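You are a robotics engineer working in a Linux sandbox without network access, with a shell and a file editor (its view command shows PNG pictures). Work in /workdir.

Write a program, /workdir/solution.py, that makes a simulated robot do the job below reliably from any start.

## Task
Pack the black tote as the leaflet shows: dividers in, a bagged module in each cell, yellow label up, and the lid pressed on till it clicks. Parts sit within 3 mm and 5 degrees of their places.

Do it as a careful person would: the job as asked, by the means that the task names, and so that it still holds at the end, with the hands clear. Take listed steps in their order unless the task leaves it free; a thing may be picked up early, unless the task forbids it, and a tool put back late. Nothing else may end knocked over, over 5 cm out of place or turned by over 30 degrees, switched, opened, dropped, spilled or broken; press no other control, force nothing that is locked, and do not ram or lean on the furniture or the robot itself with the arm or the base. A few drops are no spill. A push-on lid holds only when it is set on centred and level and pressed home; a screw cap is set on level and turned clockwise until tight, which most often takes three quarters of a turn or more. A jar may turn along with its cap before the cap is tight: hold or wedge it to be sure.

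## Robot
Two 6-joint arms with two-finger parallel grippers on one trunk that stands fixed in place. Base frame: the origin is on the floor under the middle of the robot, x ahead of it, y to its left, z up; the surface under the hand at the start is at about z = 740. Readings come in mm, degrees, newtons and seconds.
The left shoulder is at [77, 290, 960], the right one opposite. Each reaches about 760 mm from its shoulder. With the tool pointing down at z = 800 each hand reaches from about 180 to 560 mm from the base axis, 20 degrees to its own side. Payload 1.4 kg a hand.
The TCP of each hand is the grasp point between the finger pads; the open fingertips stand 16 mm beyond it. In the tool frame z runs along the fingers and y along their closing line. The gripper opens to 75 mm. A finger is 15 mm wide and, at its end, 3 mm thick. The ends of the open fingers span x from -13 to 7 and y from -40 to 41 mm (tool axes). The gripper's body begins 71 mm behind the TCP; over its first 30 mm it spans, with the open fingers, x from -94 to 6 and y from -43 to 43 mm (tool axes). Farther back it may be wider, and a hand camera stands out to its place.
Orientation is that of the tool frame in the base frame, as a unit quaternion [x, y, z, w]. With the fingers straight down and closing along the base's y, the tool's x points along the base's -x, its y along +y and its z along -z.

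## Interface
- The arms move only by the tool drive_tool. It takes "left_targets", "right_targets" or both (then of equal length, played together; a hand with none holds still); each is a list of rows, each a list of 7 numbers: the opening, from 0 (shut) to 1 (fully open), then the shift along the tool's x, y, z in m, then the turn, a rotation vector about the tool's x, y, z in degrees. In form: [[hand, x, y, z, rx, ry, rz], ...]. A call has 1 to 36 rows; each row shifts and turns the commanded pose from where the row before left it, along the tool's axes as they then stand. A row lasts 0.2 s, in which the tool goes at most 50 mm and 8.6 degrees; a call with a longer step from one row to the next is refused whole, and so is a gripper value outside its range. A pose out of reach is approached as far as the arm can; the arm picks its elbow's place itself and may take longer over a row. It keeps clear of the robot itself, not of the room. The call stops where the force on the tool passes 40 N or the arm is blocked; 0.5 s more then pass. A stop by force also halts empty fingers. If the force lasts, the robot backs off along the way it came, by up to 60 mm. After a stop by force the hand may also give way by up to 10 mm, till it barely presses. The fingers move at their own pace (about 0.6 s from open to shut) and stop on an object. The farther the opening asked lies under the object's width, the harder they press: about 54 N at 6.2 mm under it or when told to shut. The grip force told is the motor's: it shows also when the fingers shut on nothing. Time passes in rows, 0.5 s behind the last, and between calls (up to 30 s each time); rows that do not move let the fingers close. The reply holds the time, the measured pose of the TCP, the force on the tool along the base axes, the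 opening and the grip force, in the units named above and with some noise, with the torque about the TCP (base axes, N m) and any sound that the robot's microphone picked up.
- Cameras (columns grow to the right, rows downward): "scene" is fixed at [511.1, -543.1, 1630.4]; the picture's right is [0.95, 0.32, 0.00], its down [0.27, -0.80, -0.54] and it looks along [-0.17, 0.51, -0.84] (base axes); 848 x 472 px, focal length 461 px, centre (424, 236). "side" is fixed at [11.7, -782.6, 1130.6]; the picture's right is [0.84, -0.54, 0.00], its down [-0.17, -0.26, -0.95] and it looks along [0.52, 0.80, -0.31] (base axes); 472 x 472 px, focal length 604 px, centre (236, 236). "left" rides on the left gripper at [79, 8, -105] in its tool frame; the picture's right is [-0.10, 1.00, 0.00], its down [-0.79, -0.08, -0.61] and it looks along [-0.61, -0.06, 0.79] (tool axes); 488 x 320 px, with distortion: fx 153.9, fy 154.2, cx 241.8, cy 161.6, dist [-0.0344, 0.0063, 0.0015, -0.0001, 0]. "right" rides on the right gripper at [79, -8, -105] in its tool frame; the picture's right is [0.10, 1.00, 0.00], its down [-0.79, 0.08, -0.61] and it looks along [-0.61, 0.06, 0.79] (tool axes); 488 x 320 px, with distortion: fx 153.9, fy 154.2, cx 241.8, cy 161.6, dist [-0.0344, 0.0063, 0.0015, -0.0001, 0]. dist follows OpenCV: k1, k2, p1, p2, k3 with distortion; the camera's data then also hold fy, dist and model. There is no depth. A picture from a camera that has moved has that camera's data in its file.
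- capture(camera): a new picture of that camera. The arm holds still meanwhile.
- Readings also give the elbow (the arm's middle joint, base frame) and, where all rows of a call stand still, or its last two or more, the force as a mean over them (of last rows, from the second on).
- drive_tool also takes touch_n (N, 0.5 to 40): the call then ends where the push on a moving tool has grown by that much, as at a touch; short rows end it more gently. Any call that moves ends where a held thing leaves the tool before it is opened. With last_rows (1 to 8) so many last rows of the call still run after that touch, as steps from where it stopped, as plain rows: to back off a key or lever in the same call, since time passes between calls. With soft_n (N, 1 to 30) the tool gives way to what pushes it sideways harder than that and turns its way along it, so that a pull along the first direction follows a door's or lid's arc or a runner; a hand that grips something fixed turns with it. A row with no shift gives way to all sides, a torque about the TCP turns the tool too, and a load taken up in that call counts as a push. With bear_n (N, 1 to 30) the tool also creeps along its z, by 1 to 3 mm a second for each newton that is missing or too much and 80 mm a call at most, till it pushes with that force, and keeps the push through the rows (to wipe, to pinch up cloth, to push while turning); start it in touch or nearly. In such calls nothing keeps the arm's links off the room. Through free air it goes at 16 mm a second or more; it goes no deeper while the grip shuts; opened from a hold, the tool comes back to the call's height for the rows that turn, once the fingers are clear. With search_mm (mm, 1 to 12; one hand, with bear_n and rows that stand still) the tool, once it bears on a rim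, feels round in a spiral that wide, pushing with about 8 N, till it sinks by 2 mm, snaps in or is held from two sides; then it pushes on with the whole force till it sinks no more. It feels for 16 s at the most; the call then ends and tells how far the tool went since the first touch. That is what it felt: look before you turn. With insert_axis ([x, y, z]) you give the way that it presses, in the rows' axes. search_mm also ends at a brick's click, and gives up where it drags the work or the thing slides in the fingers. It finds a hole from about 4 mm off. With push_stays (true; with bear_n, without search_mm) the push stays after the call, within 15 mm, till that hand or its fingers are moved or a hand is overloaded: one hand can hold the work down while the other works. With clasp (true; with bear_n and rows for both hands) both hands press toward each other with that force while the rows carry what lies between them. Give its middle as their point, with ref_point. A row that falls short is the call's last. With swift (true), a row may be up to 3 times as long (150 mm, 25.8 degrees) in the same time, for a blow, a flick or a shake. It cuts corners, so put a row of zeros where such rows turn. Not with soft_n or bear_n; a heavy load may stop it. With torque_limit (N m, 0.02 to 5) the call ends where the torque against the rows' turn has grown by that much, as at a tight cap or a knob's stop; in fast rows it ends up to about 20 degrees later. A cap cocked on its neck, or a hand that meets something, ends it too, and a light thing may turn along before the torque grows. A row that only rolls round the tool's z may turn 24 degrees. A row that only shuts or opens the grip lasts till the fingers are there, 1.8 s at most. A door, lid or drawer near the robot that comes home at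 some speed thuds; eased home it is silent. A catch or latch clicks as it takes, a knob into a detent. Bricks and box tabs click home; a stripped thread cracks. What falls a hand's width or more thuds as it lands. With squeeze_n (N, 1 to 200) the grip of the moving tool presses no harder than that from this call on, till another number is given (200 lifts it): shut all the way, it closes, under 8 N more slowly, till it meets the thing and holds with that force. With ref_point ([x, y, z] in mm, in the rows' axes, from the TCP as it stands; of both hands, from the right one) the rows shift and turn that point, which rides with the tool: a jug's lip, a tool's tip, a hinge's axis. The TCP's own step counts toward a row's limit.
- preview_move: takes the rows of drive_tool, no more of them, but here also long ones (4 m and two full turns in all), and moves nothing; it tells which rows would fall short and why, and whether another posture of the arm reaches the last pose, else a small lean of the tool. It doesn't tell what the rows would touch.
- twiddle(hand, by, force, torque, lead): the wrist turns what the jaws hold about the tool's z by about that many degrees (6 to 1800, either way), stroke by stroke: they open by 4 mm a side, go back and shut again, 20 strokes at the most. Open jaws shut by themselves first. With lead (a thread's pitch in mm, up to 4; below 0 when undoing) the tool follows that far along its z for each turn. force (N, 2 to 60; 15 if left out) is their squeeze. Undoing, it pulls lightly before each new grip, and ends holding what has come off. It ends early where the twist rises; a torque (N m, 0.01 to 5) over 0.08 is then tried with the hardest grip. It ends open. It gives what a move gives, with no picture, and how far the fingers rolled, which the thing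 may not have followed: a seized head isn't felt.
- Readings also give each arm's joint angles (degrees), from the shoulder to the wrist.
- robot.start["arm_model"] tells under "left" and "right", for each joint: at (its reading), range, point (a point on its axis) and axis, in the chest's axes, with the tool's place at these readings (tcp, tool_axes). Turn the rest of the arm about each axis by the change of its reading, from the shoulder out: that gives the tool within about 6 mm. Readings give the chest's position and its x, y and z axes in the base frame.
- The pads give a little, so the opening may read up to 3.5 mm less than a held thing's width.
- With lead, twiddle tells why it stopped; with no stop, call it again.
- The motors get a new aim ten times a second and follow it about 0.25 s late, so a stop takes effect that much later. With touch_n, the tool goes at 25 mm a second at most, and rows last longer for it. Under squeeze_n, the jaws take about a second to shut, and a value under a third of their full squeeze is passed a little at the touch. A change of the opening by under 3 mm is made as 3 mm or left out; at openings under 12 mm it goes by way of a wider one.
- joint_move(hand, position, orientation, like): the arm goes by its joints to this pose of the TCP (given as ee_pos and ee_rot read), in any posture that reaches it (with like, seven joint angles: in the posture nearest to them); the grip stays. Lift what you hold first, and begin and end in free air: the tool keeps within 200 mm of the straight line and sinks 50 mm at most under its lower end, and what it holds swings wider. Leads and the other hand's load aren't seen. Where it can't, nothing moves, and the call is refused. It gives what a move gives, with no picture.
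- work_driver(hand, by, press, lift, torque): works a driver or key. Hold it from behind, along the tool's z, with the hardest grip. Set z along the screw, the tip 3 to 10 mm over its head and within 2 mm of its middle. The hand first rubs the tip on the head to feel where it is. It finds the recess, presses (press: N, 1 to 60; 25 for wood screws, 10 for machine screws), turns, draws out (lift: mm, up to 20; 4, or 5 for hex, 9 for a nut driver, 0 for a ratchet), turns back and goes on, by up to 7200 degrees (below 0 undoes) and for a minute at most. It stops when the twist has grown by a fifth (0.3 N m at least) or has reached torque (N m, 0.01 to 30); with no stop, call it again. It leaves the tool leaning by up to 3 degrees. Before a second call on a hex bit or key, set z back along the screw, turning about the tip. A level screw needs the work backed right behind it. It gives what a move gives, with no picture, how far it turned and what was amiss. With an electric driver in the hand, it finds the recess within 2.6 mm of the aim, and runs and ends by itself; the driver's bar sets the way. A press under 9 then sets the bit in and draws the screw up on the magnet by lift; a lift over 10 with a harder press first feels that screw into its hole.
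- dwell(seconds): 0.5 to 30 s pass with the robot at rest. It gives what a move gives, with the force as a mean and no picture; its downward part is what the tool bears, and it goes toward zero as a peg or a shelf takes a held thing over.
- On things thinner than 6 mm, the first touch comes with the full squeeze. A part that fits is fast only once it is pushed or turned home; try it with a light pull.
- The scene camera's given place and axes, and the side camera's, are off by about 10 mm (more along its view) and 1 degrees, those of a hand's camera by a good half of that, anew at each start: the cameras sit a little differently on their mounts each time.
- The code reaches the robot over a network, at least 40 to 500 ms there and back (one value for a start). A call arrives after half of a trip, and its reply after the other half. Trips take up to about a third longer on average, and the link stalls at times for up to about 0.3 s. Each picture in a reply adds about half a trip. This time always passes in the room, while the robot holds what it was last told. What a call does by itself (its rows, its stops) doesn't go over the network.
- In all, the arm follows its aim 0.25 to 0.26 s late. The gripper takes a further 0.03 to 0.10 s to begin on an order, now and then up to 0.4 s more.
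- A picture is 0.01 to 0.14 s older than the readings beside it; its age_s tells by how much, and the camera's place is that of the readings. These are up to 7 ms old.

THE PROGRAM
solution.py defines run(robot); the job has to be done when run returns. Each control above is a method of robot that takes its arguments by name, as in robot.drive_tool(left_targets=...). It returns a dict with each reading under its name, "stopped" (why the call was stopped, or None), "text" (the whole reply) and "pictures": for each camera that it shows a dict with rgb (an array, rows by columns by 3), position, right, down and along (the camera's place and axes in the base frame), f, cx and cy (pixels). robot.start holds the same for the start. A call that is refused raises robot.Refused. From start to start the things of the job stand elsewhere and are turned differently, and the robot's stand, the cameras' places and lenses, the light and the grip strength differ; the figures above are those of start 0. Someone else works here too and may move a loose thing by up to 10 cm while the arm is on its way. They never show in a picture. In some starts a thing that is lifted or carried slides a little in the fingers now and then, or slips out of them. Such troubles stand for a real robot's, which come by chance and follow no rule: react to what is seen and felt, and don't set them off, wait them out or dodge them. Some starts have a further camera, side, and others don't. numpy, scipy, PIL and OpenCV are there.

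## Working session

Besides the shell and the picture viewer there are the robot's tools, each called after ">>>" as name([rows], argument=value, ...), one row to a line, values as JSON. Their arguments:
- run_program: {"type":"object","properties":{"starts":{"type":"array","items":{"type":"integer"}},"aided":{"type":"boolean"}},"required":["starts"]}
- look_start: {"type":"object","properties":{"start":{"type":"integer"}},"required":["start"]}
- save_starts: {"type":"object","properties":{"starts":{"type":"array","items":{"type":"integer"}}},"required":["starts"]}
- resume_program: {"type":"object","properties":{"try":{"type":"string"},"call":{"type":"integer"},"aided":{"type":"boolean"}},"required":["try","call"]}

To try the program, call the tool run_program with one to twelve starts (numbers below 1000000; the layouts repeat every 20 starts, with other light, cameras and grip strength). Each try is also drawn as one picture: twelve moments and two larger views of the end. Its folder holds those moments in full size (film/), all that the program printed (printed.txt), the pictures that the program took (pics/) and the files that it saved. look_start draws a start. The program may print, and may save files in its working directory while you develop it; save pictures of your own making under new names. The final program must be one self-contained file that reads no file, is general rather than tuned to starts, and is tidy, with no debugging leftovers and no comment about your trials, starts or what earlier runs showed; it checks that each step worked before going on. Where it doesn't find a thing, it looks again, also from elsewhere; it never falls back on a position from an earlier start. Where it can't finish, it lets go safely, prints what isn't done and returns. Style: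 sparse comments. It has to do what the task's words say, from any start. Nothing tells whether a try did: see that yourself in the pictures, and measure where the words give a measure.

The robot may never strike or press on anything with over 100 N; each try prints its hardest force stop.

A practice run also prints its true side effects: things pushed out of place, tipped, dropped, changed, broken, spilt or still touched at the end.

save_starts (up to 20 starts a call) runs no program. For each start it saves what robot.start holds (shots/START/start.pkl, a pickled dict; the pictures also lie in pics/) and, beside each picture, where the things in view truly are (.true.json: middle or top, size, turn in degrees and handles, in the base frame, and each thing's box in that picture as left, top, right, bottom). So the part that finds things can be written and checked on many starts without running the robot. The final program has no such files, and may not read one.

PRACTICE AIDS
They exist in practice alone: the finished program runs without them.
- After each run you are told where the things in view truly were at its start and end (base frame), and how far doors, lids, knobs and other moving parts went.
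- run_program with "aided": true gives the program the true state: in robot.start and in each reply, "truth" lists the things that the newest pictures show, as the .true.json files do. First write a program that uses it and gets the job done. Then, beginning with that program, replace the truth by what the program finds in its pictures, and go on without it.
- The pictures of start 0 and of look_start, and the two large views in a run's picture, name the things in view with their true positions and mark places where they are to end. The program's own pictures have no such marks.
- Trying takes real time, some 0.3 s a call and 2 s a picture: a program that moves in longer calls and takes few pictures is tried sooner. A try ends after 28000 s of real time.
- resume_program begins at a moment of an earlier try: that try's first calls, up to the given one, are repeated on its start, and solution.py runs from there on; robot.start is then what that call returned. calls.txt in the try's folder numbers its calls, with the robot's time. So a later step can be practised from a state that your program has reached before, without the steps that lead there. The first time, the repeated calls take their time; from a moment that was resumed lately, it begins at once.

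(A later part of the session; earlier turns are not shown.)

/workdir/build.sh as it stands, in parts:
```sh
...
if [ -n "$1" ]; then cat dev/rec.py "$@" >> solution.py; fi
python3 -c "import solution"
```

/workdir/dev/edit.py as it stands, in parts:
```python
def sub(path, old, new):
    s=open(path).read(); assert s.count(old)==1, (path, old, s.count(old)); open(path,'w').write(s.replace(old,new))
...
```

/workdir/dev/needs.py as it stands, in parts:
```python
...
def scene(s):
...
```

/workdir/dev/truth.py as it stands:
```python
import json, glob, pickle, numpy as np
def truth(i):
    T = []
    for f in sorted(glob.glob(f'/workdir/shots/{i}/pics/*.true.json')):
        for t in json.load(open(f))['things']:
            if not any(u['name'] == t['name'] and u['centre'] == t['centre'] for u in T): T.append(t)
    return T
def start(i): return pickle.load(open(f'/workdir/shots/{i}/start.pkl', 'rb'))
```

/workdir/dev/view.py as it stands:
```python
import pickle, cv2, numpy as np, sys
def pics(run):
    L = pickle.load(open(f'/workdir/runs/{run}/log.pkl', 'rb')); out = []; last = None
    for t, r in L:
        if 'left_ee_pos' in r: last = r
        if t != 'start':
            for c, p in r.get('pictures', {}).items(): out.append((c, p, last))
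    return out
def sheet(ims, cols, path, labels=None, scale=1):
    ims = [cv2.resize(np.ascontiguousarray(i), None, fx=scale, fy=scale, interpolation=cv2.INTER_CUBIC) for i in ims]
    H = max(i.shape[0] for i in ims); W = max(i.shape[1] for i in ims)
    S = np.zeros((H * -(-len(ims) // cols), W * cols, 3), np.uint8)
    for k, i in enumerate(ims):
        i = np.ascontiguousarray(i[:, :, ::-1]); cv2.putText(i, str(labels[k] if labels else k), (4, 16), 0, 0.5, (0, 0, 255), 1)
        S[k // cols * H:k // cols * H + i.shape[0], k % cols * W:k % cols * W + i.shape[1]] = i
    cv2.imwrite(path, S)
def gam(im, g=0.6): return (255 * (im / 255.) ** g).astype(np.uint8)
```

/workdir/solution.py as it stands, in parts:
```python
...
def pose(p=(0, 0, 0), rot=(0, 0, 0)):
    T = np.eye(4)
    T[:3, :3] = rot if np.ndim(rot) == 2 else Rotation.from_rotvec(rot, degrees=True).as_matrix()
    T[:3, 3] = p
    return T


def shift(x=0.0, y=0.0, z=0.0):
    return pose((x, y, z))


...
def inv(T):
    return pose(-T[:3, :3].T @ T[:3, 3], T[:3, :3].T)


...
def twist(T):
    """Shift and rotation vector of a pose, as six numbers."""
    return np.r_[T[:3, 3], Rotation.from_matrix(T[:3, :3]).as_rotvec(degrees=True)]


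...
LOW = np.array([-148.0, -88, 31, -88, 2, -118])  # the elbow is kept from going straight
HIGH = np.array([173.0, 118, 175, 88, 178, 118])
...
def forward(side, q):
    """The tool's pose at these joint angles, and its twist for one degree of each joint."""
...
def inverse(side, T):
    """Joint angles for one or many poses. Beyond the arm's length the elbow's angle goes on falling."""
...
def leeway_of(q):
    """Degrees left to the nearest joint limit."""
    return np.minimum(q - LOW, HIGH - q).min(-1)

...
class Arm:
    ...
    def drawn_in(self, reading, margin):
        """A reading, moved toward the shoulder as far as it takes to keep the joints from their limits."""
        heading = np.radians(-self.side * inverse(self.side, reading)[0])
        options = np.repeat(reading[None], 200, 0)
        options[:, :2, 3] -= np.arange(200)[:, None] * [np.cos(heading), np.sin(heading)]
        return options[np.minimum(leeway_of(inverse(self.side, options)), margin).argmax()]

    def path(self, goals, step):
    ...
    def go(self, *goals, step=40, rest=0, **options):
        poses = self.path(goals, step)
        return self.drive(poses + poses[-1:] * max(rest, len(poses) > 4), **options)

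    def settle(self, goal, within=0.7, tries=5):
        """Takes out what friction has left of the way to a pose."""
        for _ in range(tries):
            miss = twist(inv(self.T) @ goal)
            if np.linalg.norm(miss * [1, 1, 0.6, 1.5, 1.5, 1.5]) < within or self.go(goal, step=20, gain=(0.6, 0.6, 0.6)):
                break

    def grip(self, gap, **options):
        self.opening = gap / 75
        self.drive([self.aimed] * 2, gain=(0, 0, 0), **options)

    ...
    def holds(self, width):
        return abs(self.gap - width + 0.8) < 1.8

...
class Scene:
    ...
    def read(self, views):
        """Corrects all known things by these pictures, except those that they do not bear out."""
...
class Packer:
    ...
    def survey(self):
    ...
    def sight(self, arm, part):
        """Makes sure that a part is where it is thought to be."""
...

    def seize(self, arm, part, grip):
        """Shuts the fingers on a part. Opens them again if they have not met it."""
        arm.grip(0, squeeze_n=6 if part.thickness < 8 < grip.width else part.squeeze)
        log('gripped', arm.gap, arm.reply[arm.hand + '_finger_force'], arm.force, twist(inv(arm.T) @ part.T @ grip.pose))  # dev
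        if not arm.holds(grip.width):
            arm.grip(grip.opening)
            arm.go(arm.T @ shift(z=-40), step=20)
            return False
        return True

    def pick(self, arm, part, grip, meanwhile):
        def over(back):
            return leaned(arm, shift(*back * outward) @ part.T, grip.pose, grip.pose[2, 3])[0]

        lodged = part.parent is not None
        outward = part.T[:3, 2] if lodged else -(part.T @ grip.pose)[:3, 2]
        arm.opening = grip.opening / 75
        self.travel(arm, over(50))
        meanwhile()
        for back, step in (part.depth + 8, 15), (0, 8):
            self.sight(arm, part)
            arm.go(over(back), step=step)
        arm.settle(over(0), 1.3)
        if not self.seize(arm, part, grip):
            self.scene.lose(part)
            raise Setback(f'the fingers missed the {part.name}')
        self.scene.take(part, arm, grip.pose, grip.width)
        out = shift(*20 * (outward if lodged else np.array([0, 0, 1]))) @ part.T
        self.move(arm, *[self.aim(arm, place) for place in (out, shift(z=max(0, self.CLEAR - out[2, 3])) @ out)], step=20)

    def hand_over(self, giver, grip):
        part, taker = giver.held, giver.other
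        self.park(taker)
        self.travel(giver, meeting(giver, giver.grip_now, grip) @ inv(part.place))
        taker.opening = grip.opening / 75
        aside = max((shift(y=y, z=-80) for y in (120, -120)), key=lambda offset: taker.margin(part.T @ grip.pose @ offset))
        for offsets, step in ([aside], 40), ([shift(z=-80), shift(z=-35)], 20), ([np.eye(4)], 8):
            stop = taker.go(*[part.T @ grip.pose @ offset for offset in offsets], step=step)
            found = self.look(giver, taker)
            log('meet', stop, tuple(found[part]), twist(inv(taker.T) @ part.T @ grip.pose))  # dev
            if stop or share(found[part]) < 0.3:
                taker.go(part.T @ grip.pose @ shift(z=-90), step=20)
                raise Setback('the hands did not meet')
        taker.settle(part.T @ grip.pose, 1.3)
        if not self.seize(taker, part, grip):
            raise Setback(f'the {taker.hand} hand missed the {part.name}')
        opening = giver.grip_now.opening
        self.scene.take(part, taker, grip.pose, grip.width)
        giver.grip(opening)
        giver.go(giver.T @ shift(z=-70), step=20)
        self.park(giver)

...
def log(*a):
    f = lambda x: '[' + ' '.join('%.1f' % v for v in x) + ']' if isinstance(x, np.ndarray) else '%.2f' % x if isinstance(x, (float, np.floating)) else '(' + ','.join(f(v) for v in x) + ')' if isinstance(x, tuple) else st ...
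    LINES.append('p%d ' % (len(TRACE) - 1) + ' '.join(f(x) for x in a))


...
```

```bash
cd /workdir && cat -n src/i_job.py | sed -n 240,460p; cat dev/m_try.py dev/m_meddle.py dev/t_locate.py dev/rec.py
```

```text
   240	                watching = False
   241	            if arm.held and not later:
   242	                if not watching:
   243	                    self.park(arm.other)
   244	                self.travel(arm, self.aim(arm, raised(goal, self.CLEAR)), step=30)
   245	                if not watching:
   246	                    self.watch(arm.other, goal[:3, 3], busy)
   247	                return arm, seat @ FLIPS[k]
   248	        raise Setback(f'the {parts[0].name} does not get into a hand that can place it')
   249	
   250	    # placing
   251	
   252	    def check(self, arm, seat):
   253	        """Makes sure that the held part and the tote are both seen."""
   254	        scene, part = self.scene, arm.held
   255	        for _ in range(2):
   256	            found = self.look(arm, self.watcher)
   257	            log('held', tuple(found[part]), tuple(found[scene.tote]), 'off', twist(inv(scene.tote.T @ seat) @ part.T))  # dev
   258	            tote_seen = share(found[scene.tote]) > 0.5 or part is scene.lid
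   259	            if tote_seen and share(found[part]) > 0.4:
   260	                return
   261	            self.move(arm, shift(z=6) @ arm.T)
   262	        if not tote_seen:
   263	            scene.forget(scene.nest)
   264	        raise Setback(f'the {part.name} and the tote are not seen together')
   265	
   266	    def steer(self, arm, seat, z):
   267	        """The tool's pose with the held part above its seat. A leaning module points at it, as far as its cell lets it."""
   268	        sunk = max(0, CARD_TOP - z)
   269	        pointing = np.maximum(sunk - 3.6 / np.sin(np.radians(np.abs(LEANS) + 0.01)), -min(sunk, 10))
   270	        return self.aim(arm, raised(self.scene.tote.T @ seat, z), pointing if arm.held in self.scene.modules else sunk / 2)
   271	
   272	    def miss(self, arm, seat, z):
   273	        part = arm.held
   274	        miss = twist(inv(part.T) @ self.steer(arm, seat, z) @ part.place)
   275	        log('  cen', miss)  # dev
   276	        return np.linalg.norm(miss * [1, 1, 0.5, 0.3, 0.3, part.length / 115])
   277	
   278	    def line_up(self, arm, seat, within, heights):
   279	        """Brings the held part straight above its seat, between two heights, till a look bears that out."""
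   280	        def height():
   281	            return np.clip(arm.held.T[2, 3], *heights)
   282	
   283	        for looks in range(5):
   284	            for _ in range(5):
   285	                if self.miss(arm, seat, height()) < within:
   286	                    break
   287	                self.move(arm, self.steer(arm, seat, height() - arm.behind), rest=2, gain=(0.6, 0.6, 0))
   288	            self.check(arm, seat)
   289	            if self.miss(arm, seat, height()) < within + 0.15 * (1 + looks):
   290	                break
   291	
   292	    def lower(self, arm, seat, z, stride=6):
   293	        """Lowers the held part step by step, steering it. Tells whether it got there."""
   294	        part = arm.held
   295	        for _ in range(50):
   296	            if part.T[2, 3] < z + 1.5:
   297	                return True
   298	            aim = part.T[2, 3] - arm.behind - np.clip(part.T[2, 3] - z, 2, stride)
   299	            stop = self.move(arm, self.steer(arm, seat, aim), step=stride / 2 + 1, gain=(0.35, 0.35, 0))
   300	            log('  low', twist(inv(self.scene.tote.T @ seat) @ part.T), arm.force, arm.behind)  # dev
   301	            if stop or arm.behind > 16:
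   302	                break
   303	        self.move(arm, arm.T, gain=(0, 0, 0))
   304	        return False
   305	
   306	    def sink(self, arm, seat, z):
   307	        """Lowers the held part into the tote, or else takes it out again."""
   308	        if not self.lower(arm, seat, z):
   309	            self.move(arm, self.aim(arm, raised(arm.held.T, RIM + 8)), step=20)
   310	            raise Setback(f'the {arm.held.name} does not go in')
   311	
   312	    def insert(self, parts, seat):
   313	        scene = self.scene
   314	        arm, seat = self.fetch(parts, seat)
   315	        part = arm.held
   316	        gap = 24 if part in scene.modules else 11
   317	        self.check(arm, seat)
   318	        self.lower(arm, seat, RIM + 4, 8)
   319	        self.line_up(arm, seat, 0.8 if part.thickness < 8 else 1.5, (RIM, RIM + 12))
   320	        self.sink(arm, seat, CARD_TOP - 12)
   321	        self.check(arm, seat)
   322	        end = 3 + next(z for z in np.arange(FLOOR - 2, RIM + 60) if room(scene, self.steer(arm, seat, z), gap + 3) > 0.5)
   323	        if part in scene.modules:
   324	            self.sink(arm, seat, end)
   325	            self.line_up(arm, seat, 0.65, (end - 1, end + 1.5))
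   326	        else:
   327	            self.lower(arm, seat, end)
   328	        log('release', end, twist(inv(scene.tote.T @ seat) @ part.T), arm.force, room(scene, arm.T, gap))  # dev
   329	        arm.grip(gap)
   330	        log('opened', arm.gap, twist(inv(scene.tote.T @ seat) @ part.T))  # dev
   331	        if arm.gap < gap - 1.2:
   332	            arm.grip(gap - 3.1)
   333	        grasp, held = inv(part.place), part.T
   334	        scene.lodge(part, scene.tote, seat, part.play)
   335	        arm.go(leaned(arm, shift(z=25) @ held, grasp, part.height)[0], step=12)
   336	        arm.opening = 0.6 if room(scene, arm.T, 45) > 3 else arm.opening
   337	        arm.go(leaned(arm, raised(held, max(RIM - 15, held[2, 3] + 28)), grasp, part.height)[0], step=20)
   338	        self.look(arm, self.watcher)
   339	        found = scene.landed(self.views, part)
   340	        trace(self, found, True)  # dev
   341	        off = twist(inv(seat) @ part.place)
   342	        log('PLACED', part.name, tuple(found[part]), off)  # dev
   343	        if share(found[part]) < 0.25 or off[2] > 2.5:
   344	            scene.lose(part)
   345	            raise Setback(f'the {part.name} is not seen in its seat')
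   346	
   347	    def close(self, seat):
   348	        scene, lid = self.scene, self.scene.lid
   349	        arm, seat = self.fetch([lid], seat)
   350	        arm.clicked = False
   351	        for _ in range(3):
   352	            self.check(arm, seat)
   353	            self.lower(arm, seat, RIM + 5, 6)
   354	            for bearings in (80, 70, 90), (25, 15, 35, 45):
   355	                self.watch(arm.other, lid.centre, [arm.T], bearings)
   356	                self.line_up(arm, seat, 0.6, (RIM + 3, RIM + 10))
   357	            self.lower(arm, seat, RIM - 12, 4)
   358	            self.check(arm, seat)
   359	            if lid.T[2, 3] < RIM - 3:
   360	                break
   361	            self.move(arm, self.aim(arm, raised(lid.T, RIM + 10)), step=10)
   362	        else:
   363	            raise Setback('the lid does not go over the rim')
   364	        rest = arm.T
   365	        for depth in range(12, 160, 6):
   366	            stop = arm.go(shift(z=-depth) @ rest, step=6, gain=(0, 0, 0))
   367	            log('press', stop, twist(inv(scene.tote.T @ seat) @ lid.T), arm.force)  # dev
   368	            if stop or arm.force[2] > 37 or arm.clicked:
   369	                break
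   370	        arm.go(shift(z=-3) @ rest, step=10)
   371	        if not arm.clicked:
   372	            raise Setback('the lid did not click')
   373	        arm.grip(30)
   374	        scene.lodge(lid, scene.tote, seat, lid.play)
   375	        arm.go(shift(z=45) @ rest, step=20)
   376	        found = self.look(arm, self.watcher)
   377	        log('LID', arm.clicked, tuple(found[lid]), twist(inv(seat) @ lid.place))  # dev
   378	        if share(found[lid]) < 0.3:
   379	            scene.lose(lid)
   380	            raise Trouble('the lid clicked, but is not seen on the tote')
   381	
   382	    # the whole
   383	
   384	    def taken(self, seat):
   385	        return any(np.linalg.norm((part.place - seat)[:3, 3]) < 10 and abs(part.place[:3, 0] @ seat[:3, 0]) > 0.9
   386	                   for part in self.scene.contents(self.scene.tote))
   387	
   388	    def steps(self):
   389	        scene, floor = self.scene, shift(z=FLOOR - TABLE)
   390	        yield [scene.short], floor @ turn(z=90)
   391	        for y in -31, 0, 31:
   392	            yield scene.longs, floor @ shift(y=y)
   393	        for x, y in itertools.product((43.8, -43.8), (-46, -15.5, 15.5, 46)):
   394	            yield scene.modules, floor @ shift(x, y)
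   395	        yield [scene.lid], shift(z=62)
   396	
   397	    def pack(self):
   398	        scene = self.scene
   399	        if not scene.known:  # dev
   400	            self.survey()
   401	        for parts, seat in self.steps():
   402	            self.setbacks = 0
   403	            while not self.taken(seat):
   404	                try:
   405	                    self.recover()
   406	                    if parts[0] is scene.lid:
   407	                        self.close(seat)
   408	                    elif not self.taken(seat):
   409	                        self.insert([part for part in parts if part.parent is not scene.tote], seat)
   410	                    snapshot(self)  # dev
   411	                except Setback as setback:
   412	                    log('SETBACK', setback)  # dev
   413	                    self.setbacks += 1
   414	                    if self.setbacks == 8:
   415	                        raise Trouble(setback) from None
   416	                    print(f'{setback}; trying again')
   417	
   418	    def let_go(self, arm):
   419	        """Sets what a hand holds down on the freest patch of the table."""
   420	        others = np.array([thing.T[:2, 3] for thing in self.scene.known if thing is not arm.held])
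   421	        low = shift(*-arm.held.centre[:2], TABLE + 3 - arm.lowest(arm.T)) @ arm.T
   422	
   423	        def freedom(spot):
   424	            return min(np.linalg.norm(others - spot[:2], axis=1).min(), 220) + 10 * min(arm.margin(shift(*spot) @ low), 3)
   425	
   426	        self.park(arm.other)
   427	        self.travel(arm, shift(*max(corners(range(240, 481, 40), range(-440, 441, 40), (0,)), key=freedom)) @ low, step=20)
   428	        arm.grip(min(arm.width + 25, 75))
   429	        self.scene.lose(arm.held)
   430	        arm.go(arm.T @ shift(z=-40), step=20)
   431	
   432	    def leave(self):
   433	        """Empties the hands and takes them clear of the tote."""
   434	        for arm in sorted(self.arms, key=lambda arm: not arm.held):
   435	            with contextlib.suppress(Setback):
   436	                if arm.held:
   437	                    self.let_go(arm)
   438	            with contextlib.suppress(Setback):
   439	                self.park(arm)
   440	
   441	    def report(self):
   442	        missing = collections.Counter(parts[0].name for parts, seat in self.steps() if not self.taken(seat))
   443	        if missing:
   444	            print('Not in place:', ', '.join(f'{count} x {name}' for name, count in missing.items()))
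   445	        else:
   446	            print('The tote is packed and its lid has clicked.')
   447	
   448	
   449	def run(robot):
   450	    packer = Packer(robot)
   451	    try:
   452	        packer.pack()
   453	    except Exception as trouble:
   454	        print(f'Cannot go on: {trouble}')
   455	    packer.report()
   456	    packer.leave()


def run(robot):
    robot = Recorder(robot)
    job = resumed(robot, open('/workdir/tmp/from').read().strip()) if robot.start['t'] > 1 else Packer(robot)
    try:
        globals().get('meddle', lambda job: None)(job)
        job.pack()
    except Exception as e:
        import traceback
        print(repr(e)[:200]); log(traceback.format_exc()[-900:])
        robot.dwell(seconds=1); job.look(*job.arms); robot.capture(camera='scene')
    job.report(); job.leave(); robot.save()


def meddle(job):
    rng = np.random.default_rng(int(abs(job.robot.start['left_ee_pos'][0]) * 10)); sc = job.scene
    steps, pick, dropped = list(job.steps()), job.pick, set()
    job.steps = lambda: [steps[k] for k in (0, 2, 6, 9, 12)]
    def dropping(arm, part, grip, meanwhile):
        pick(arm, part, grip, meanwhile)
        key = len(sc.contents(sc.tote))
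        if key in dropped: return
        dropped.add(key); variant = rng.integers(3); log('MEDDLE', part.name, variant)
        if variant == 0: arm.go(shift(z=-15) @ arm.T)
        if variant == 1: arm.go(arm.T @ shift(y=14) @ turn(z=8))
        if variant == 2:
            others = np.array([t.T[:2, 3] for t in sc.known if t is not part]); low = shift(*-part.centre[:2]) @ arm.T
            spot = max(corners(range(280, 481, 40), range(-400, 401, 40), (0,)), key=lambda s: min(np.linalg.norm(others - s[:2], axis=1).min(), 190) + 10 * min(arm.margin(shift(*s) @ low), 10) - 0.05 * np.linalg.norm(s[:2] - part.centre[:2]))
            job.park(arm.other); job.travel(arm, shift(*spot) @ low @ turn(x=6))
        arm.grip(arm.width + 12); job.mind_grips()
    job.pick = dropping
import os; os.environ['OMP_NUM_THREADS'] = os.environ['OPENBLAS_NUM_THREADS'] = '1'
import sys,re,time; sys.path.insert(0,'/workdir/dev')
import lib
from lib import *
if '-v' not in sys.argv: lib.log=lambda *a:None
for key in [a for a in sys.argv[1:] if a!='-v']:
    run,*only=key.split(':'); run=find_run(run); F=Fake(run); TR=pickle.load(open(f'/workdir/runs/{run}/trace.pkl','rb'))
    ps=sorted({int(m) for m in re.findall(r'^p(\d+) lying',open(f'/workdir/runs/{run}/log.txt').read(),re.M)})
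    for p in [int(x) for x in only] or ps:
        views=[]; found=collections.defaultdict(lambda:np.zeros(2,int))
        for i in range(p-3,p+1):
            sc,arm,v=restore(F,TR[i]); views.append(v.kept())
            for k,T,h,f in TR[i]['things']: found[k]+=f
        now={x[0] for x in TR[p]['things']}
        k,T=next((x[0],x[1]) for t in TR[p::-1] for x in t['things'] if x[0] not in now)
        part=sc.all[k]; t0=time.time(); spot=apply(T,[0,0,26])[:2]
        odd=[sc.all[j] for j in now if isinstance(sc.all[j],Part) and found[j][1]>40 and share(found[j])<0.5 and np.linalg.norm(sc.all[j].centre[:2]-spot)<120]
        for o in odd: sc.lose(o)
        for q in [part]+odd:
            ok=sc.retrieve(views,q,spot,140)
            tr=[x for x in F.L[TR[p]['call']][1]['truth'] if q.name in x['name']]
            if ok and tr:
                x=min(tr,key=lambda x:np.linalg.norm(x['centre']-q.centre))
                print(run[4:],p,q.name,'err',(q.centre-x['centre']).round(1),'tilt %.0f true %d'%(np.degrees(np.arccos(q.T[2,2])),x.get('tilt',0)),'%.0fs'%(time.time()-t0))
            else: print(run[4:],p,q.name,'found' if ok else 'NOT FOUND')


class Recorder:
    def __init__(self, robot):
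        self.robot, self.start, self.Refused = robot, robot.start, robot.Refused
        self.log, self.base = [('start', robot.start)], 0

    def __getattr__(self, name):
        def call(**kw):
            reply = getattr(self.robot, name)(**kw)
            self.log.append(((name, kw), reply))
            if name != 'capture':
                extra = [l for l in reply['text'].split('\n') if not l.startswith(('t:', 'left_', 'right_', 'chest', 'stops so far')) and 'joints allow' not in l]
                if extra: log('   TEXT', len(self.log) - 1, ' | '.join(extra)[:300])
            return reply
        return call

    def save(self):
        import pickle
        pickle.dump(self.log, open('log.pkl', 'wb'))
        pickle.dump(TRACE, open('trace.pkl', 'wb'))
        open('log.txt', 'w').write('\n'.join(LINES) + '\n')


LINES, TRACE = [], []


def log(*a):
    f = lambda x: '[' + ' '.join('%.1f' % v for v in x) + ']' if isinstance(x, np.ndarray) else '%.2f' % x if isinstance(x, (float, np.floating)) else '(' + ','.join(f(v) for v in x) + ')' if isinstance(x, tuple) else str(x)
    LINES.append('p%d ' % (len(TRACE) - 1) + ' '.join(f(x) for x in a))


def trace(job, found, again=False):
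    sc = job.scene
    if again: del TRACE[-len(job.views):]
    for k, view in enumerate(job.views):
        arm = view.camera.parent
        TRACE.append(dict(call=len(job.robot.log) - len(job.views) + k, hand=arm.hand,
                          arms={a.hand: (a.camera.place, a.offsets.place, a.sag.place, a.shoulder.place, a.slack.copy()) for a in sc.arms},
                          things=[(sc.all.index(t), t.T, getattr(t.parent, 'hand', None), tuple(map(int, found[t]))) for t in sc.known]))


SNAPS = {}


def registry(sc):
    return sc.all + [x for a in sc.arms for x in (a, a.shoulder, a.offsets, a.sag, a.camera)] + [None]


def snapshot(job):
    import pickle
    sc = job.scene; R = registry(sc)
    reply = job.robot.dwell(seconds=0.5)
    for a in sc.arms: a.note(reply)
    n = job.robot.base + len(job.robot.log) - 1
    SNAPS[n] = dict(things={i: (x.place, R.index(x.parent) if hasattr(x, 'parent') else None, getattr(x, 'leeway', None)) for i, x in enumerate(R) if hasattr(x, 'place')},
                    members=[R.index(m) for m in sc.belief.members], cov=sc.belief.cov.copy(), watcher=R.index(job.watcher), t=reply['t'],
                    arms=[(a.opening, R.index(a.held), a.slack.copy(), a.aimed, a.width) for a in sc.arms], seen={i: x.last_seen for i, x in enumerate(R) if hasattr(x, 'last_seen')})
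    log('SNAP', n, reply['t'])
    pickle.dump(SNAPS, open('snaps.pkl', 'wb'))


def resumed(robot, run):
    """A Packer in the state that an earlier try had at this moment."""
    import pickle
    now = robot.start
    n, S = min(pickle.load(open(f'/workdir/runs/{run}/snaps.pkl', 'rb')).items(), key=lambda kv: abs(kv[1]['t'] - now['t']))
    robot.start = pickle.load(open(f'/workdir/runs/{run}/log.pkl', 'rb'))[0][1]
    robot.log = [('start', robot.start), (('dwell', {}), now)]; robot.base = n - 1
    job = Packer(robot); sc = job.scene; R = registry(sc)
    for a in sc.arms: a.note(now)
    for i, (place, parent, leeway) in S['things'].items():
        R[i].place = place
        if parent is not None: R[i].parent, R[i].leeway = R[parent], leeway
    sc.belief.members, sc.belief.cov, job.watcher = [R[i] for i in S['members']], S['cov'], R[S['watcher']]
    for a, (o, h, s, aimed, *w) in zip(sc.arms, S['arms']): a.opening, a.held, a.slack, a.solved, a.aimed, a.width = o, R[h], s, None, aimed, (w or [0])[0]
    for i, x in S.get('seen', {}).items(): R[i].last_seen = x
    return job
```

```bash
cd /workdir && cp -r src tmp/src_021 && cat dev/edit.py && cat > /tmp/e1.py <<'EOF'
from edit import *
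sub(F, '''        """A reading, moved toward the shoulder as far as it takes to keep the joints from their limits."""''',
 '''        """A reading, moved toward the shoulder to keep the joints from their limits; where that is no help, the wrist gives."""''')
sub(F, '''        return options[np.minimum(leeway_of(inverse(self.side, options)), margin).argmax()]
''', '''        q = inverse(self.side, options)
        best = q[np.argmax(np.minimum(leeway_of(q), margin) - 0.05 * np.arange(200))]
        return forward(self.side, np.clip(best, LOW + margin, HIGH - margin))[0]
''')
sub(F, '''    def settle(self, goal, within=0.7, tries=5):
        """Takes out what friction has left of the way to a pose."""
        for _ in range(tries):
            miss = twist(inv(self.T) @ goal)
            if np.linalg.norm(miss * [1, 1, 0.6, 1.5, 1.5, 1.5]) < within or self.go(goal, step=20, gain=(0.6, 0.6, 0.6)):
                break
''', '''    def settle(self, goal, within):
        """Takes out what friction has left of the way to a pose, without leaning on anything. Gives the distance left."""
        pushed = 0
        for _ in range(5):
            miss = twist(inv(self.T) @ goal)
            pushed += max(0, miss[2])
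            if np.linalg.norm(miss * [1, 1, 0.6, 1.5, 1.5, 1.5]) < within or pushed > 25 or self.go(goal, step=20, gain=(0.6, 0.6, 0.6)):
                break
        return np.linalg.norm((self.T - goal)[:3, 3])
''')
sub(J, '''    def seize(self, arm, part, grip):
        """Shuts the fingers on a part. Opens them again if they have not met it."""
        arm.grip(0, squeeze_n=6 if part.thickness < 8 < grip.width else part.squeeze)
        log('gripped', arm.gap, arm.reply[arm.hand + '_finger_force'], arm.force, twist(inv(arm.T) @ part.T @ grip.pose))  # dev
        if not arm.holds(grip.width):
            arm.grip(grip.opening)
            arm.go(arm.T @ shift(z=-40), step=20)
            return False
        return True
''', '''    def seize(self, arm, part, grip, goal):
        """Shuts the fingers on a part. Draws them back if they have not met it."""
        if arm.settle(goal, 1.3) < 8:
            arm.grip(0, squeeze_n=15 if part.thickness < 8 < grip.width else part.squeeze)
            log('gripped', arm.gap, arm.reply[arm.hand + '_finger_force'], arm.force, twist(inv(arm.T) @ part.T @ grip.pose))  # dev
            if arm.holds(grip.width):
                return True
            arm.grip(grip.opening)
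        arm.go(arm.T @ shift(z=-40), step=20)
        return False
''')
sub(J, '''        for back, step in (part.depth + 8, 15), (0, 8):
            self.sight(arm, part)
            arm.go(over(back), step=step)
        arm.settle(over(0), 1.3)
        if not self.seize(arm, part, grip):
''', '''        self.sight(arm, part)
        arm.go(over(part.depth + 8), step=15)
        self.sight(arm, part)
        arm.settle(over(part.depth + 8), 4)
        arm.go(over(0), step=8)
        if not self.seize(arm, part, grip, over(0)):
''')
sub(J, '''        taker.settle(part.T @ grip.pose, 1.3)
        if not self.seize(taker, part, grip):
''', '''        if not self.seize(taker, part, grip, part.T @ grip.pose):
''')
sub(J, 'self.setbacks == 8', 'self.setbacks == 12')
sub(J, '''        if not scene.known:  # dev
            self.survey()
''', '''        self.survey()
''')
sub(J, '''        scene = self.scene
        for arm in self.arms:
            views = []
            for x, y, yaw''', '''        scene = self.scene
        if scene.known: return  # dev
        for arm in self.arms:
            views = []
            for x, y, yaw''')
EOF
PYTHONPATH=dev python3 /tmp/e1.py && cat > final.sh <<'EOF'
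#!/bin/bash
cd /workdir; cat src/*.py | grep -v '# dev$' | python3 -c "
import re,sys
sys.stdout.write(re.sub(r'\n{4,}', '\n\n\n', sys.stdin.read()))" > solution.py
python3 -c "import solution"; python3 -m pyflakes solution.py 2>/dev/null; wc -l solution.py
EOF
chmod +x final.sh && ./final.sh && grep -n "log(\|trace(\|snapshot(" solution.py; grep -n "settle" solution.py
```

```text
def sub(path, old, new):
    s=open(path).read(); assert s.count(old)==1, (path, old, s.count(old)); open(path,'w').write(s.replace(old,new))
def between(path, a, b, new):
    s=open(path).read(); i=s.index(a); j=s.index(b,i) if b else len(s); open(path,'w').write(s[:i]+new+s[j:])
J,G,H,F,E,D='src/i_job.py','src/g_scene.py','src/h_planning.py','src/f_arm.py','src/e_belief.py','src/d_vision.py'
1685 solution.py
260:    red, blue = np.log(r / g), np.log(b / g)
275:        'card top': card * (1 - by_label) * ramp(np.log(light), -0.9, 0.5),
828:    def settle(self, goal, within):
1023:        """Finds a part, which may have settled anywhere in its play, near its assumed place in the tote."""
1408:        if arm.settle(goal, 1.3) < 8:
1428:        arm.settle(over(part.depth + 8), 4)
```

>>> run_program(starts=[300,308])

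```text
start 300: the program ran to its end; ended at 1414 s after 753 calls; force stops 0; side effects: none; picture: runs/022_start300/film.png
truly, at the start (base frame, mm): short divider middle [426.0, 283.0, 772.0], turned -126.0 degrees; long divider middle [458.0, 261.0, 772.0], turned -126.0 degrees; long divider middle [487.0, 240.0, 772.0], turned -126.0 degrees; long divider middle [516.0, 219.0, 772.0], turned -126.0 degrees; bagged module middle [334.0, -283.0, 774.0], turned -73.0 degrees; bagged module middle [386.0, -267.0, 774.0], turned -73.0 degrees; bagged module middle [437.0, -252.0, 774.0], turned -73.0 degrees; bagged module middle [489.0, -236.0, 774.0], turned -73.0 degrees; bagged module middle [365.0, -383.0, 774.0], turned -73.0 degrees; bagged module middle [416.0, -367.0, 774.0], turned -73.0 degrees; bagged module middle [468.0, -351.0, 774.0], turned -73.0 degrees; bagged module middle [519.0, -335.0, 774.0], turned -73.0 degrees; blue lid middle [301.0, -58.0, 758.0], turned -95.0 degrees; black tote middle [480.0, -20.0, 777.0], turned -90.0 degrees; bag holder middle [427.0, -309.0, 747.0], turned -73.0 degrees; divider holder middle [471.0, 251.0, 751.0], turned -126.0 degrees
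truly, at the end (base frame, mm): short divider middle [481.0, -20.0, 773.0], turned 180.0 degrees; long divider middle [480.0, -20.0, 773.0], turned -90.0 degrees; long divider middle [512.0, -21.0, 773.0], turned -90.0 degrees; long divider middle [450.0, -20.0, 773.0], turned 90.0 degrees; bagged module middle [434.0, 24.0, 776.0], turned -90.0 degrees; bagged module middle [465.0, 24.0, 776.0], turned -90.0 degrees; bagged module middle [496.0, 24.0, 776.0], turned -90.0 degrees; bagged module middle [526.0, 23.0, 776.0], turned -90.0 degrees; bagged module middle [434.0, -65.0, 776.0], turned -90.0 degrees; bagged module middle [465.0, -63.0, 776.0], turned -90.0 degrees; bagged module middle [496.0, -64.0, 776.0], turned -90.0 degrees; bagged module middle [525.0, -64.0, 776.0], turned -90.0 degrees; blue lid middle [481.0, -21.0, 821.0], turned -90.0 degrees; bag holder middle [427.0, -309.0, 747.0], turned -73.0 degrees; divider holder middle [472.0, 251.0, 751.0], turned -126.0 degrees; scrap tray middle [395.0, 650.0, 754.0], turned -93.0 degrees
The tote is packed and its lid has clicked.

start 308: the program ran to its end; ended at 1248 s after 806 calls; force stops 0; side effects: none; picture: runs/022_start308/film.png
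truly, at the start (base frame, mm): short divider middle [405.0, 349.0, 772.0], turned -130.0 degrees; long divider middle [435.0, 324.0, 772.0], turned -130.0 degrees; long divider middle [463.0, 301.0, 772.0], turned -130.0 degrees; long divider middle [491.0, 278.0, 772.0], turned -130.0 degrees; bagged module middle [418.0, -207.0, 774.0], turned -80.0 degrees; bagged module middle [471.0, -198.0, 774.0], turned -80.0 degrees; bagged module middle [525.0, -189.0, 774.0], turned -80.0 degrees; bagged module middle [578.0, -180.0, 774.0], turned -80.0 degrees; bagged module middle [436.0, -310.0, 774.0], turned -80.0 degrees; bagged module middle [489.0, -301.0, 774.0], turned -80.0 degrees; bagged module middle [542.0, -291.0, 774.0], turned -80.0 degrees; bagged module middle [596.0, -282.0, 774.0], turned -80.0 degrees; blue lid middle [344.0, 38.0, 758.0], turned -89.0 degrees; divider holder middle [448.0, 313.0, 751.0], turned -130.0 degrees; black tote middle [530.0, 30.0, 777.0], turned -90.0 degrees; bag holder middle [507.0, -245.0, 747.0], turned -80.0 degrees
truly, at the end (base frame, mm): short divider middle [530.0, 30.0, 773.0], turned 180.0 degrees; long divider middle [499.0, 30.0, 773.0], turned -90.0 degrees; long divider middle [561.0, 31.0, 773.0], turned -90.0 degrees; long divider middle [530.0, 30.0, 773.0], turned -90.0 degrees; bagged module middle [576.0, 75.0, 776.0], turned -90.0 degrees; bagged module middle [484.0, 75.0, 776.0], turned -91.0 degrees; bagged module middle [545.0, 74.0, 776.0], turned -90.0 degrees; bagged module middle [514.0, -12.0, 776.0], turned -90.0 degrees; bagged module middle [545.0, -13.0, 776.0], turned -90.0 degrees; bagged module middle [575.0, -15.0, 776.0], turned -90.0 degrees; bagged module middle [515.0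, 74.0, 776.0], turned -90.0 degrees; bagged module middle [483.0, -14.0, 776.0], turned 90.0 degrees; blue lid middle [530.0, 30.0, 821.0], turned -90.0 degrees; divider holder middle [448.0, 313.0, 751.0], turned -130.0 degrees; bag holder middle [507.0, -245.0, 747.0], turned -80.0 degrees
The tote is packed and its lid has clicked.
```

View /workdir/runs/022_start308/film.png

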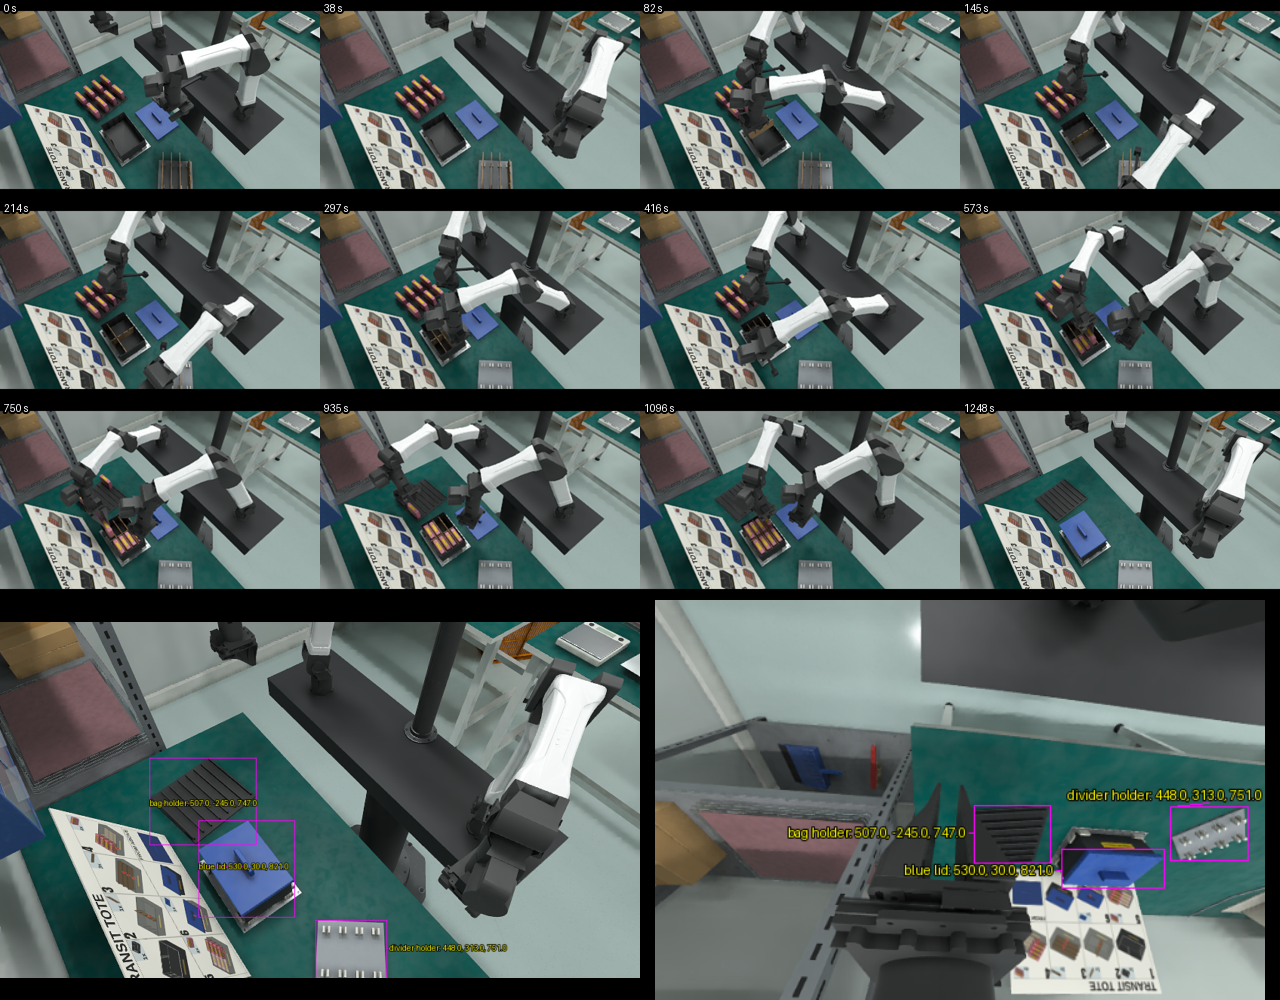

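```bash
cd /workdir && cp solution.py tmp/solution_022.py && cat dev/mods.py && ls runs/022_start300 && cat runs/022_start300/printed.txt
```

```text
"""mods.py runs: history of the true places of things in the tote, in the tote's frame"""
import sys; sys.path.insert(0,'/workdir/dev')
from lib import *
for key in sys.argv[1:]:
    run=key.split('/')[-1]; F=Fake(run); tote=None; H={}
    for n,(c,r) in enumerate(F.L):
        tr=r.get('truth',[])
        for x in tr:
            if 'black tote' in x['name']: tote=np.array(x['centre'])
        for x in tr:
            if 'module' in x['name'] and tote is not None:
                d=np.array(x['centre'])-tote
                if abs(d[0])<60 and abs(d[1])<90 and d[2]<0.5:
                    k=(int(np.floor(d[0]/31)),int(np.sign(d[1]))); e=(d[0]-(k[0]+.5)*31, d[1]-43.5*k[1], x['yaw']%180-90)
                    h=H.setdefault(k,[])
                    if not h or np.abs(np.subtract(e,h[-1][1])).max()>1.6: h.append((n,e))
    print(run,' | '.join('%d,%d:'%k+' '.join('%s%+.1f,%+.1f%s'%('@%d '%n if len(h)>1 else '',e[0],e[1],' %+d°'%e[2] if abs(e[2])>1 else '') for n,e in h) for k,h in H.items()))
calls.txt
film
film.png
pics
printed.txt
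solution.py
The tote is packed and its lid has clicked.
```

```bash
cd /workdir && cat dev/lib.py && cat dev/show.py && python3 dev/t_locate.py 021_start12 021_start26 021_start0:9:25:41:54:75 021_start3:9:15:21
```

```text
import sys, pickle, glob
sys.path.insert(0, '/workdir/dev')
import numpy as np
np.set_printoptions(precision=2, suppress=True, linewidth=200)
for _f in sorted(glob.glob('/workdir/src/*.py')):
    exec(compile(open(_f).read(), _f, 'exec'))
from view import pics, sheet, gam
from truth import truth, start
def cam_pose(p): 
    R = np.array([p['right'], p['down'], p['along']]).T; u, _, v = np.linalg.svd(R)
    return pose(p['position'], u @ v)
def read_pose(r, h): return pose(r[h + '_ee_pos'], Rotation.from_quat(r[h + '_ee_rot']).as_matrix())
def draw(view, things, S=3, allthings=None, crop=None, g=0.6, wire=False):
    im = cv2.resize(gam(view.rgb.clip(0, 255), g), None, fx=S, fy=S, interpolation=cv2.INTER_CUBIC)
    px = lambda uv: tuple(int(round(((x + .5) * S - .5) * 8)) for x in uv)
    cs, _ = cv2.findContours(cv2.resize((view.hidden[False] > 0).astype(np.uint8), None, fx=S, fy=S, interpolation=cv2.INTER_NEAREST), cv2.RETR_LIST, cv2.CHAIN_APPROX_SIMPLE)
    cv2.drawContours(im, cs, -1, (255, 128, 0), 1)
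    for t in things:
        if wire:
            for s in t.solids:
                for a, b in s.ends:
                    L = apply(inv(view.T) @ t.T, np.linspace(a, b, 12))
                    L = L[L[:, 2] > 5]
                    uv = view.pixels(L).clip(-2000, 2000)
                    for u, v in zip(uv, uv[1:]): cv2.line(im, px(u), px(v), (255, 0, 255), 1, cv2.LINE_AA, 3)
        else:
            P, N, C = outline(view, t, allthings or things)
            U = view.project(apply(t.T, P)); o, w = find_edges(view, t, U, N, C, 2)
            for uv, ok in zip(U, (w > 0.3) & (abs(o) < 1.2)): cv2.circle(im, px(uv), 3 * S, (0, 255, 255) if ok else (255, 0, 0), -1, cv2.LINE_AA, 3)
    if crop: im = im[crop[1] * S:crop[3] * S, crop[0] * S:crop[2] * S]
    return im

def log(*a): print(*[round(x, 2) if isinstance(x, float) else x for x in a])
class Fake:
    def __init__(s, run):
        s.L = pickle.load(open(f'/workdir/runs/{run}/log.pkl', 'rb')); s.start = s.L[0][1]; s.old = int(run[:3]) < 18
    def capture(s, camera): return s.now
    def shots(s, sc):
        for t, r in s.L[1:]:
            if 'left_ee_pos' in r:
                for a in sc.arms: a.note(r)
            elif r.get('pictures'):
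                s.now = r; yield [a for a in sc.arms if a.hand in r['pictures']][0]

def find_run(key): return key if glob.glob(f'/workdir/runs/{key}') else sorted(glob.glob(f'/workdir/runs/{key}*'))[0].split('/')[-1]
def set_arm(x, s):
    x.camera.place, x.offsets.place, x.sag.place = s[:3]
    x.shoulder.place, x.slack = s[3:] if len(s) > 3 else (x.nominal, np.zeros(6))
    x.solved = None
def restore(F, t):
    """scene, arm, view and things of a traced look"""
    sc = Scene(F); arm = [x for x in sc.arms if x.hand == t['hand']][0]
    last = [r for n, r in F.L[:t['call']] if 'left_ee_pos' in r][-1]
    for x in sc.arms:
        x.note(last); set_arm(x, t['arms'][x.hand])
    F.now = F.L[t['call']][1]
    if F.old: arm.read = camera_pose(F.now['pictures'][arm.hand]) @ inv(arm.mount)
    for k, T, c, f in t['things']:
        th = sc.all[k]; a = [x for x in sc.arms if x.hand == c]
        if a: sc.put(th, a[0], inv(a[0].T) @ T, np.ones(6)); a[0].held = th
        else: sc.put(th, None, T, th.leeway)
    return sc, arm, arm.picture()
"""show.py run out.png idx [idx...] [-w] [-s S] [-c x0,y0,x1,y1] [-n cols] [-r]: overlays of traced looks"""
import sys; sys.path.insert(0, '/workdir/dev')
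from lib import *
import argparse
ap = argparse.ArgumentParser(); ap.add_argument('run'); ap.add_argument('out'); ap.add_argument('idx', type=int, nargs='+')
ap.add_argument('-w', action='store_true'); ap.add_argument('-r', action='store_true'); ap.add_argument('-s', type=int, default=2); ap.add_argument('-c'); ap.add_argument('-n', type=int, default=2)
a = ap.parse_args()
run = find_run(a.run)
F = Fake(run); TR = pickle.load(open(f'/workdir/runs/{run}/trace.pkl', 'rb'))
ims = []
for i in a.idx:
    sc, arm, v = restore(F, TR[i]); things = sc.known
    crop = a.c and [int(x) for x in a.c.split(',')]
    ims.append(draw(v, [] if a.r else things + [arm.fingers], a.s, crop=crop, wire=a.w))
sheet(ims, a.n, a.out, a.idx)
start12 10 short divider err [-11.   -0.2  -1.5] tilt 11 true 10 7s
start12 26 long divider err [-8.1  2.2 -2.2] tilt 6 true 6 7s
start12 42 module err [-7.2  0.9 -4.7] tilt 3 true 0 7s
start12 66 module err [-6.5  0.9 -1.6] tilt 91 true 90 7s
start12 90 lid NOT FOUND
start12 96 lid NOT FOUND
start12 105 lid NOT FOUND
start12 113 lid NOT FOUND
start26 9 short divider err [-11.5   4.   -8.4] tilt 2 true 0 7s
start26 25 long divider err [-8.8 15.  -1.1] tilt 9 true 9 7s
start0 9 short divider err [-2.2  3.4 -3. ] tilt 10 true 10 7s
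start0 25 long divider err [-4.5 -6.3 -2.1] tilt 133 true 32 6s
start0 25 long divider NOT FOUND
start0 41 module NOT FOUND
start0 41 module NOT FOUND
start0 54 module NOT FOUND
start0 54 module NOT FOUND
start0 75 module NOT FOUND
start0 75 module NOT FOUND
start3 9 short divider err [-0.   2.6 -1.5] tilt 118 true 119 6s
start3 15 short divider err [0.4 1.8 1.6] tilt 90 true 90 6s
start3 21 short divider err [0.6 1.7 1.5] tilt 89 true 90 6s
```

```bash
cd /workdir && python3 dev/show.py 021_start0 /tmp/a.png 22 23 24 25 38 39 40 41 -r -s 2 -n 2 && python3 dev/show.py 021_start12 /tmp/b.png 87 88 89 90 -r -s 2 -n 2
```

```text
(no output)
```

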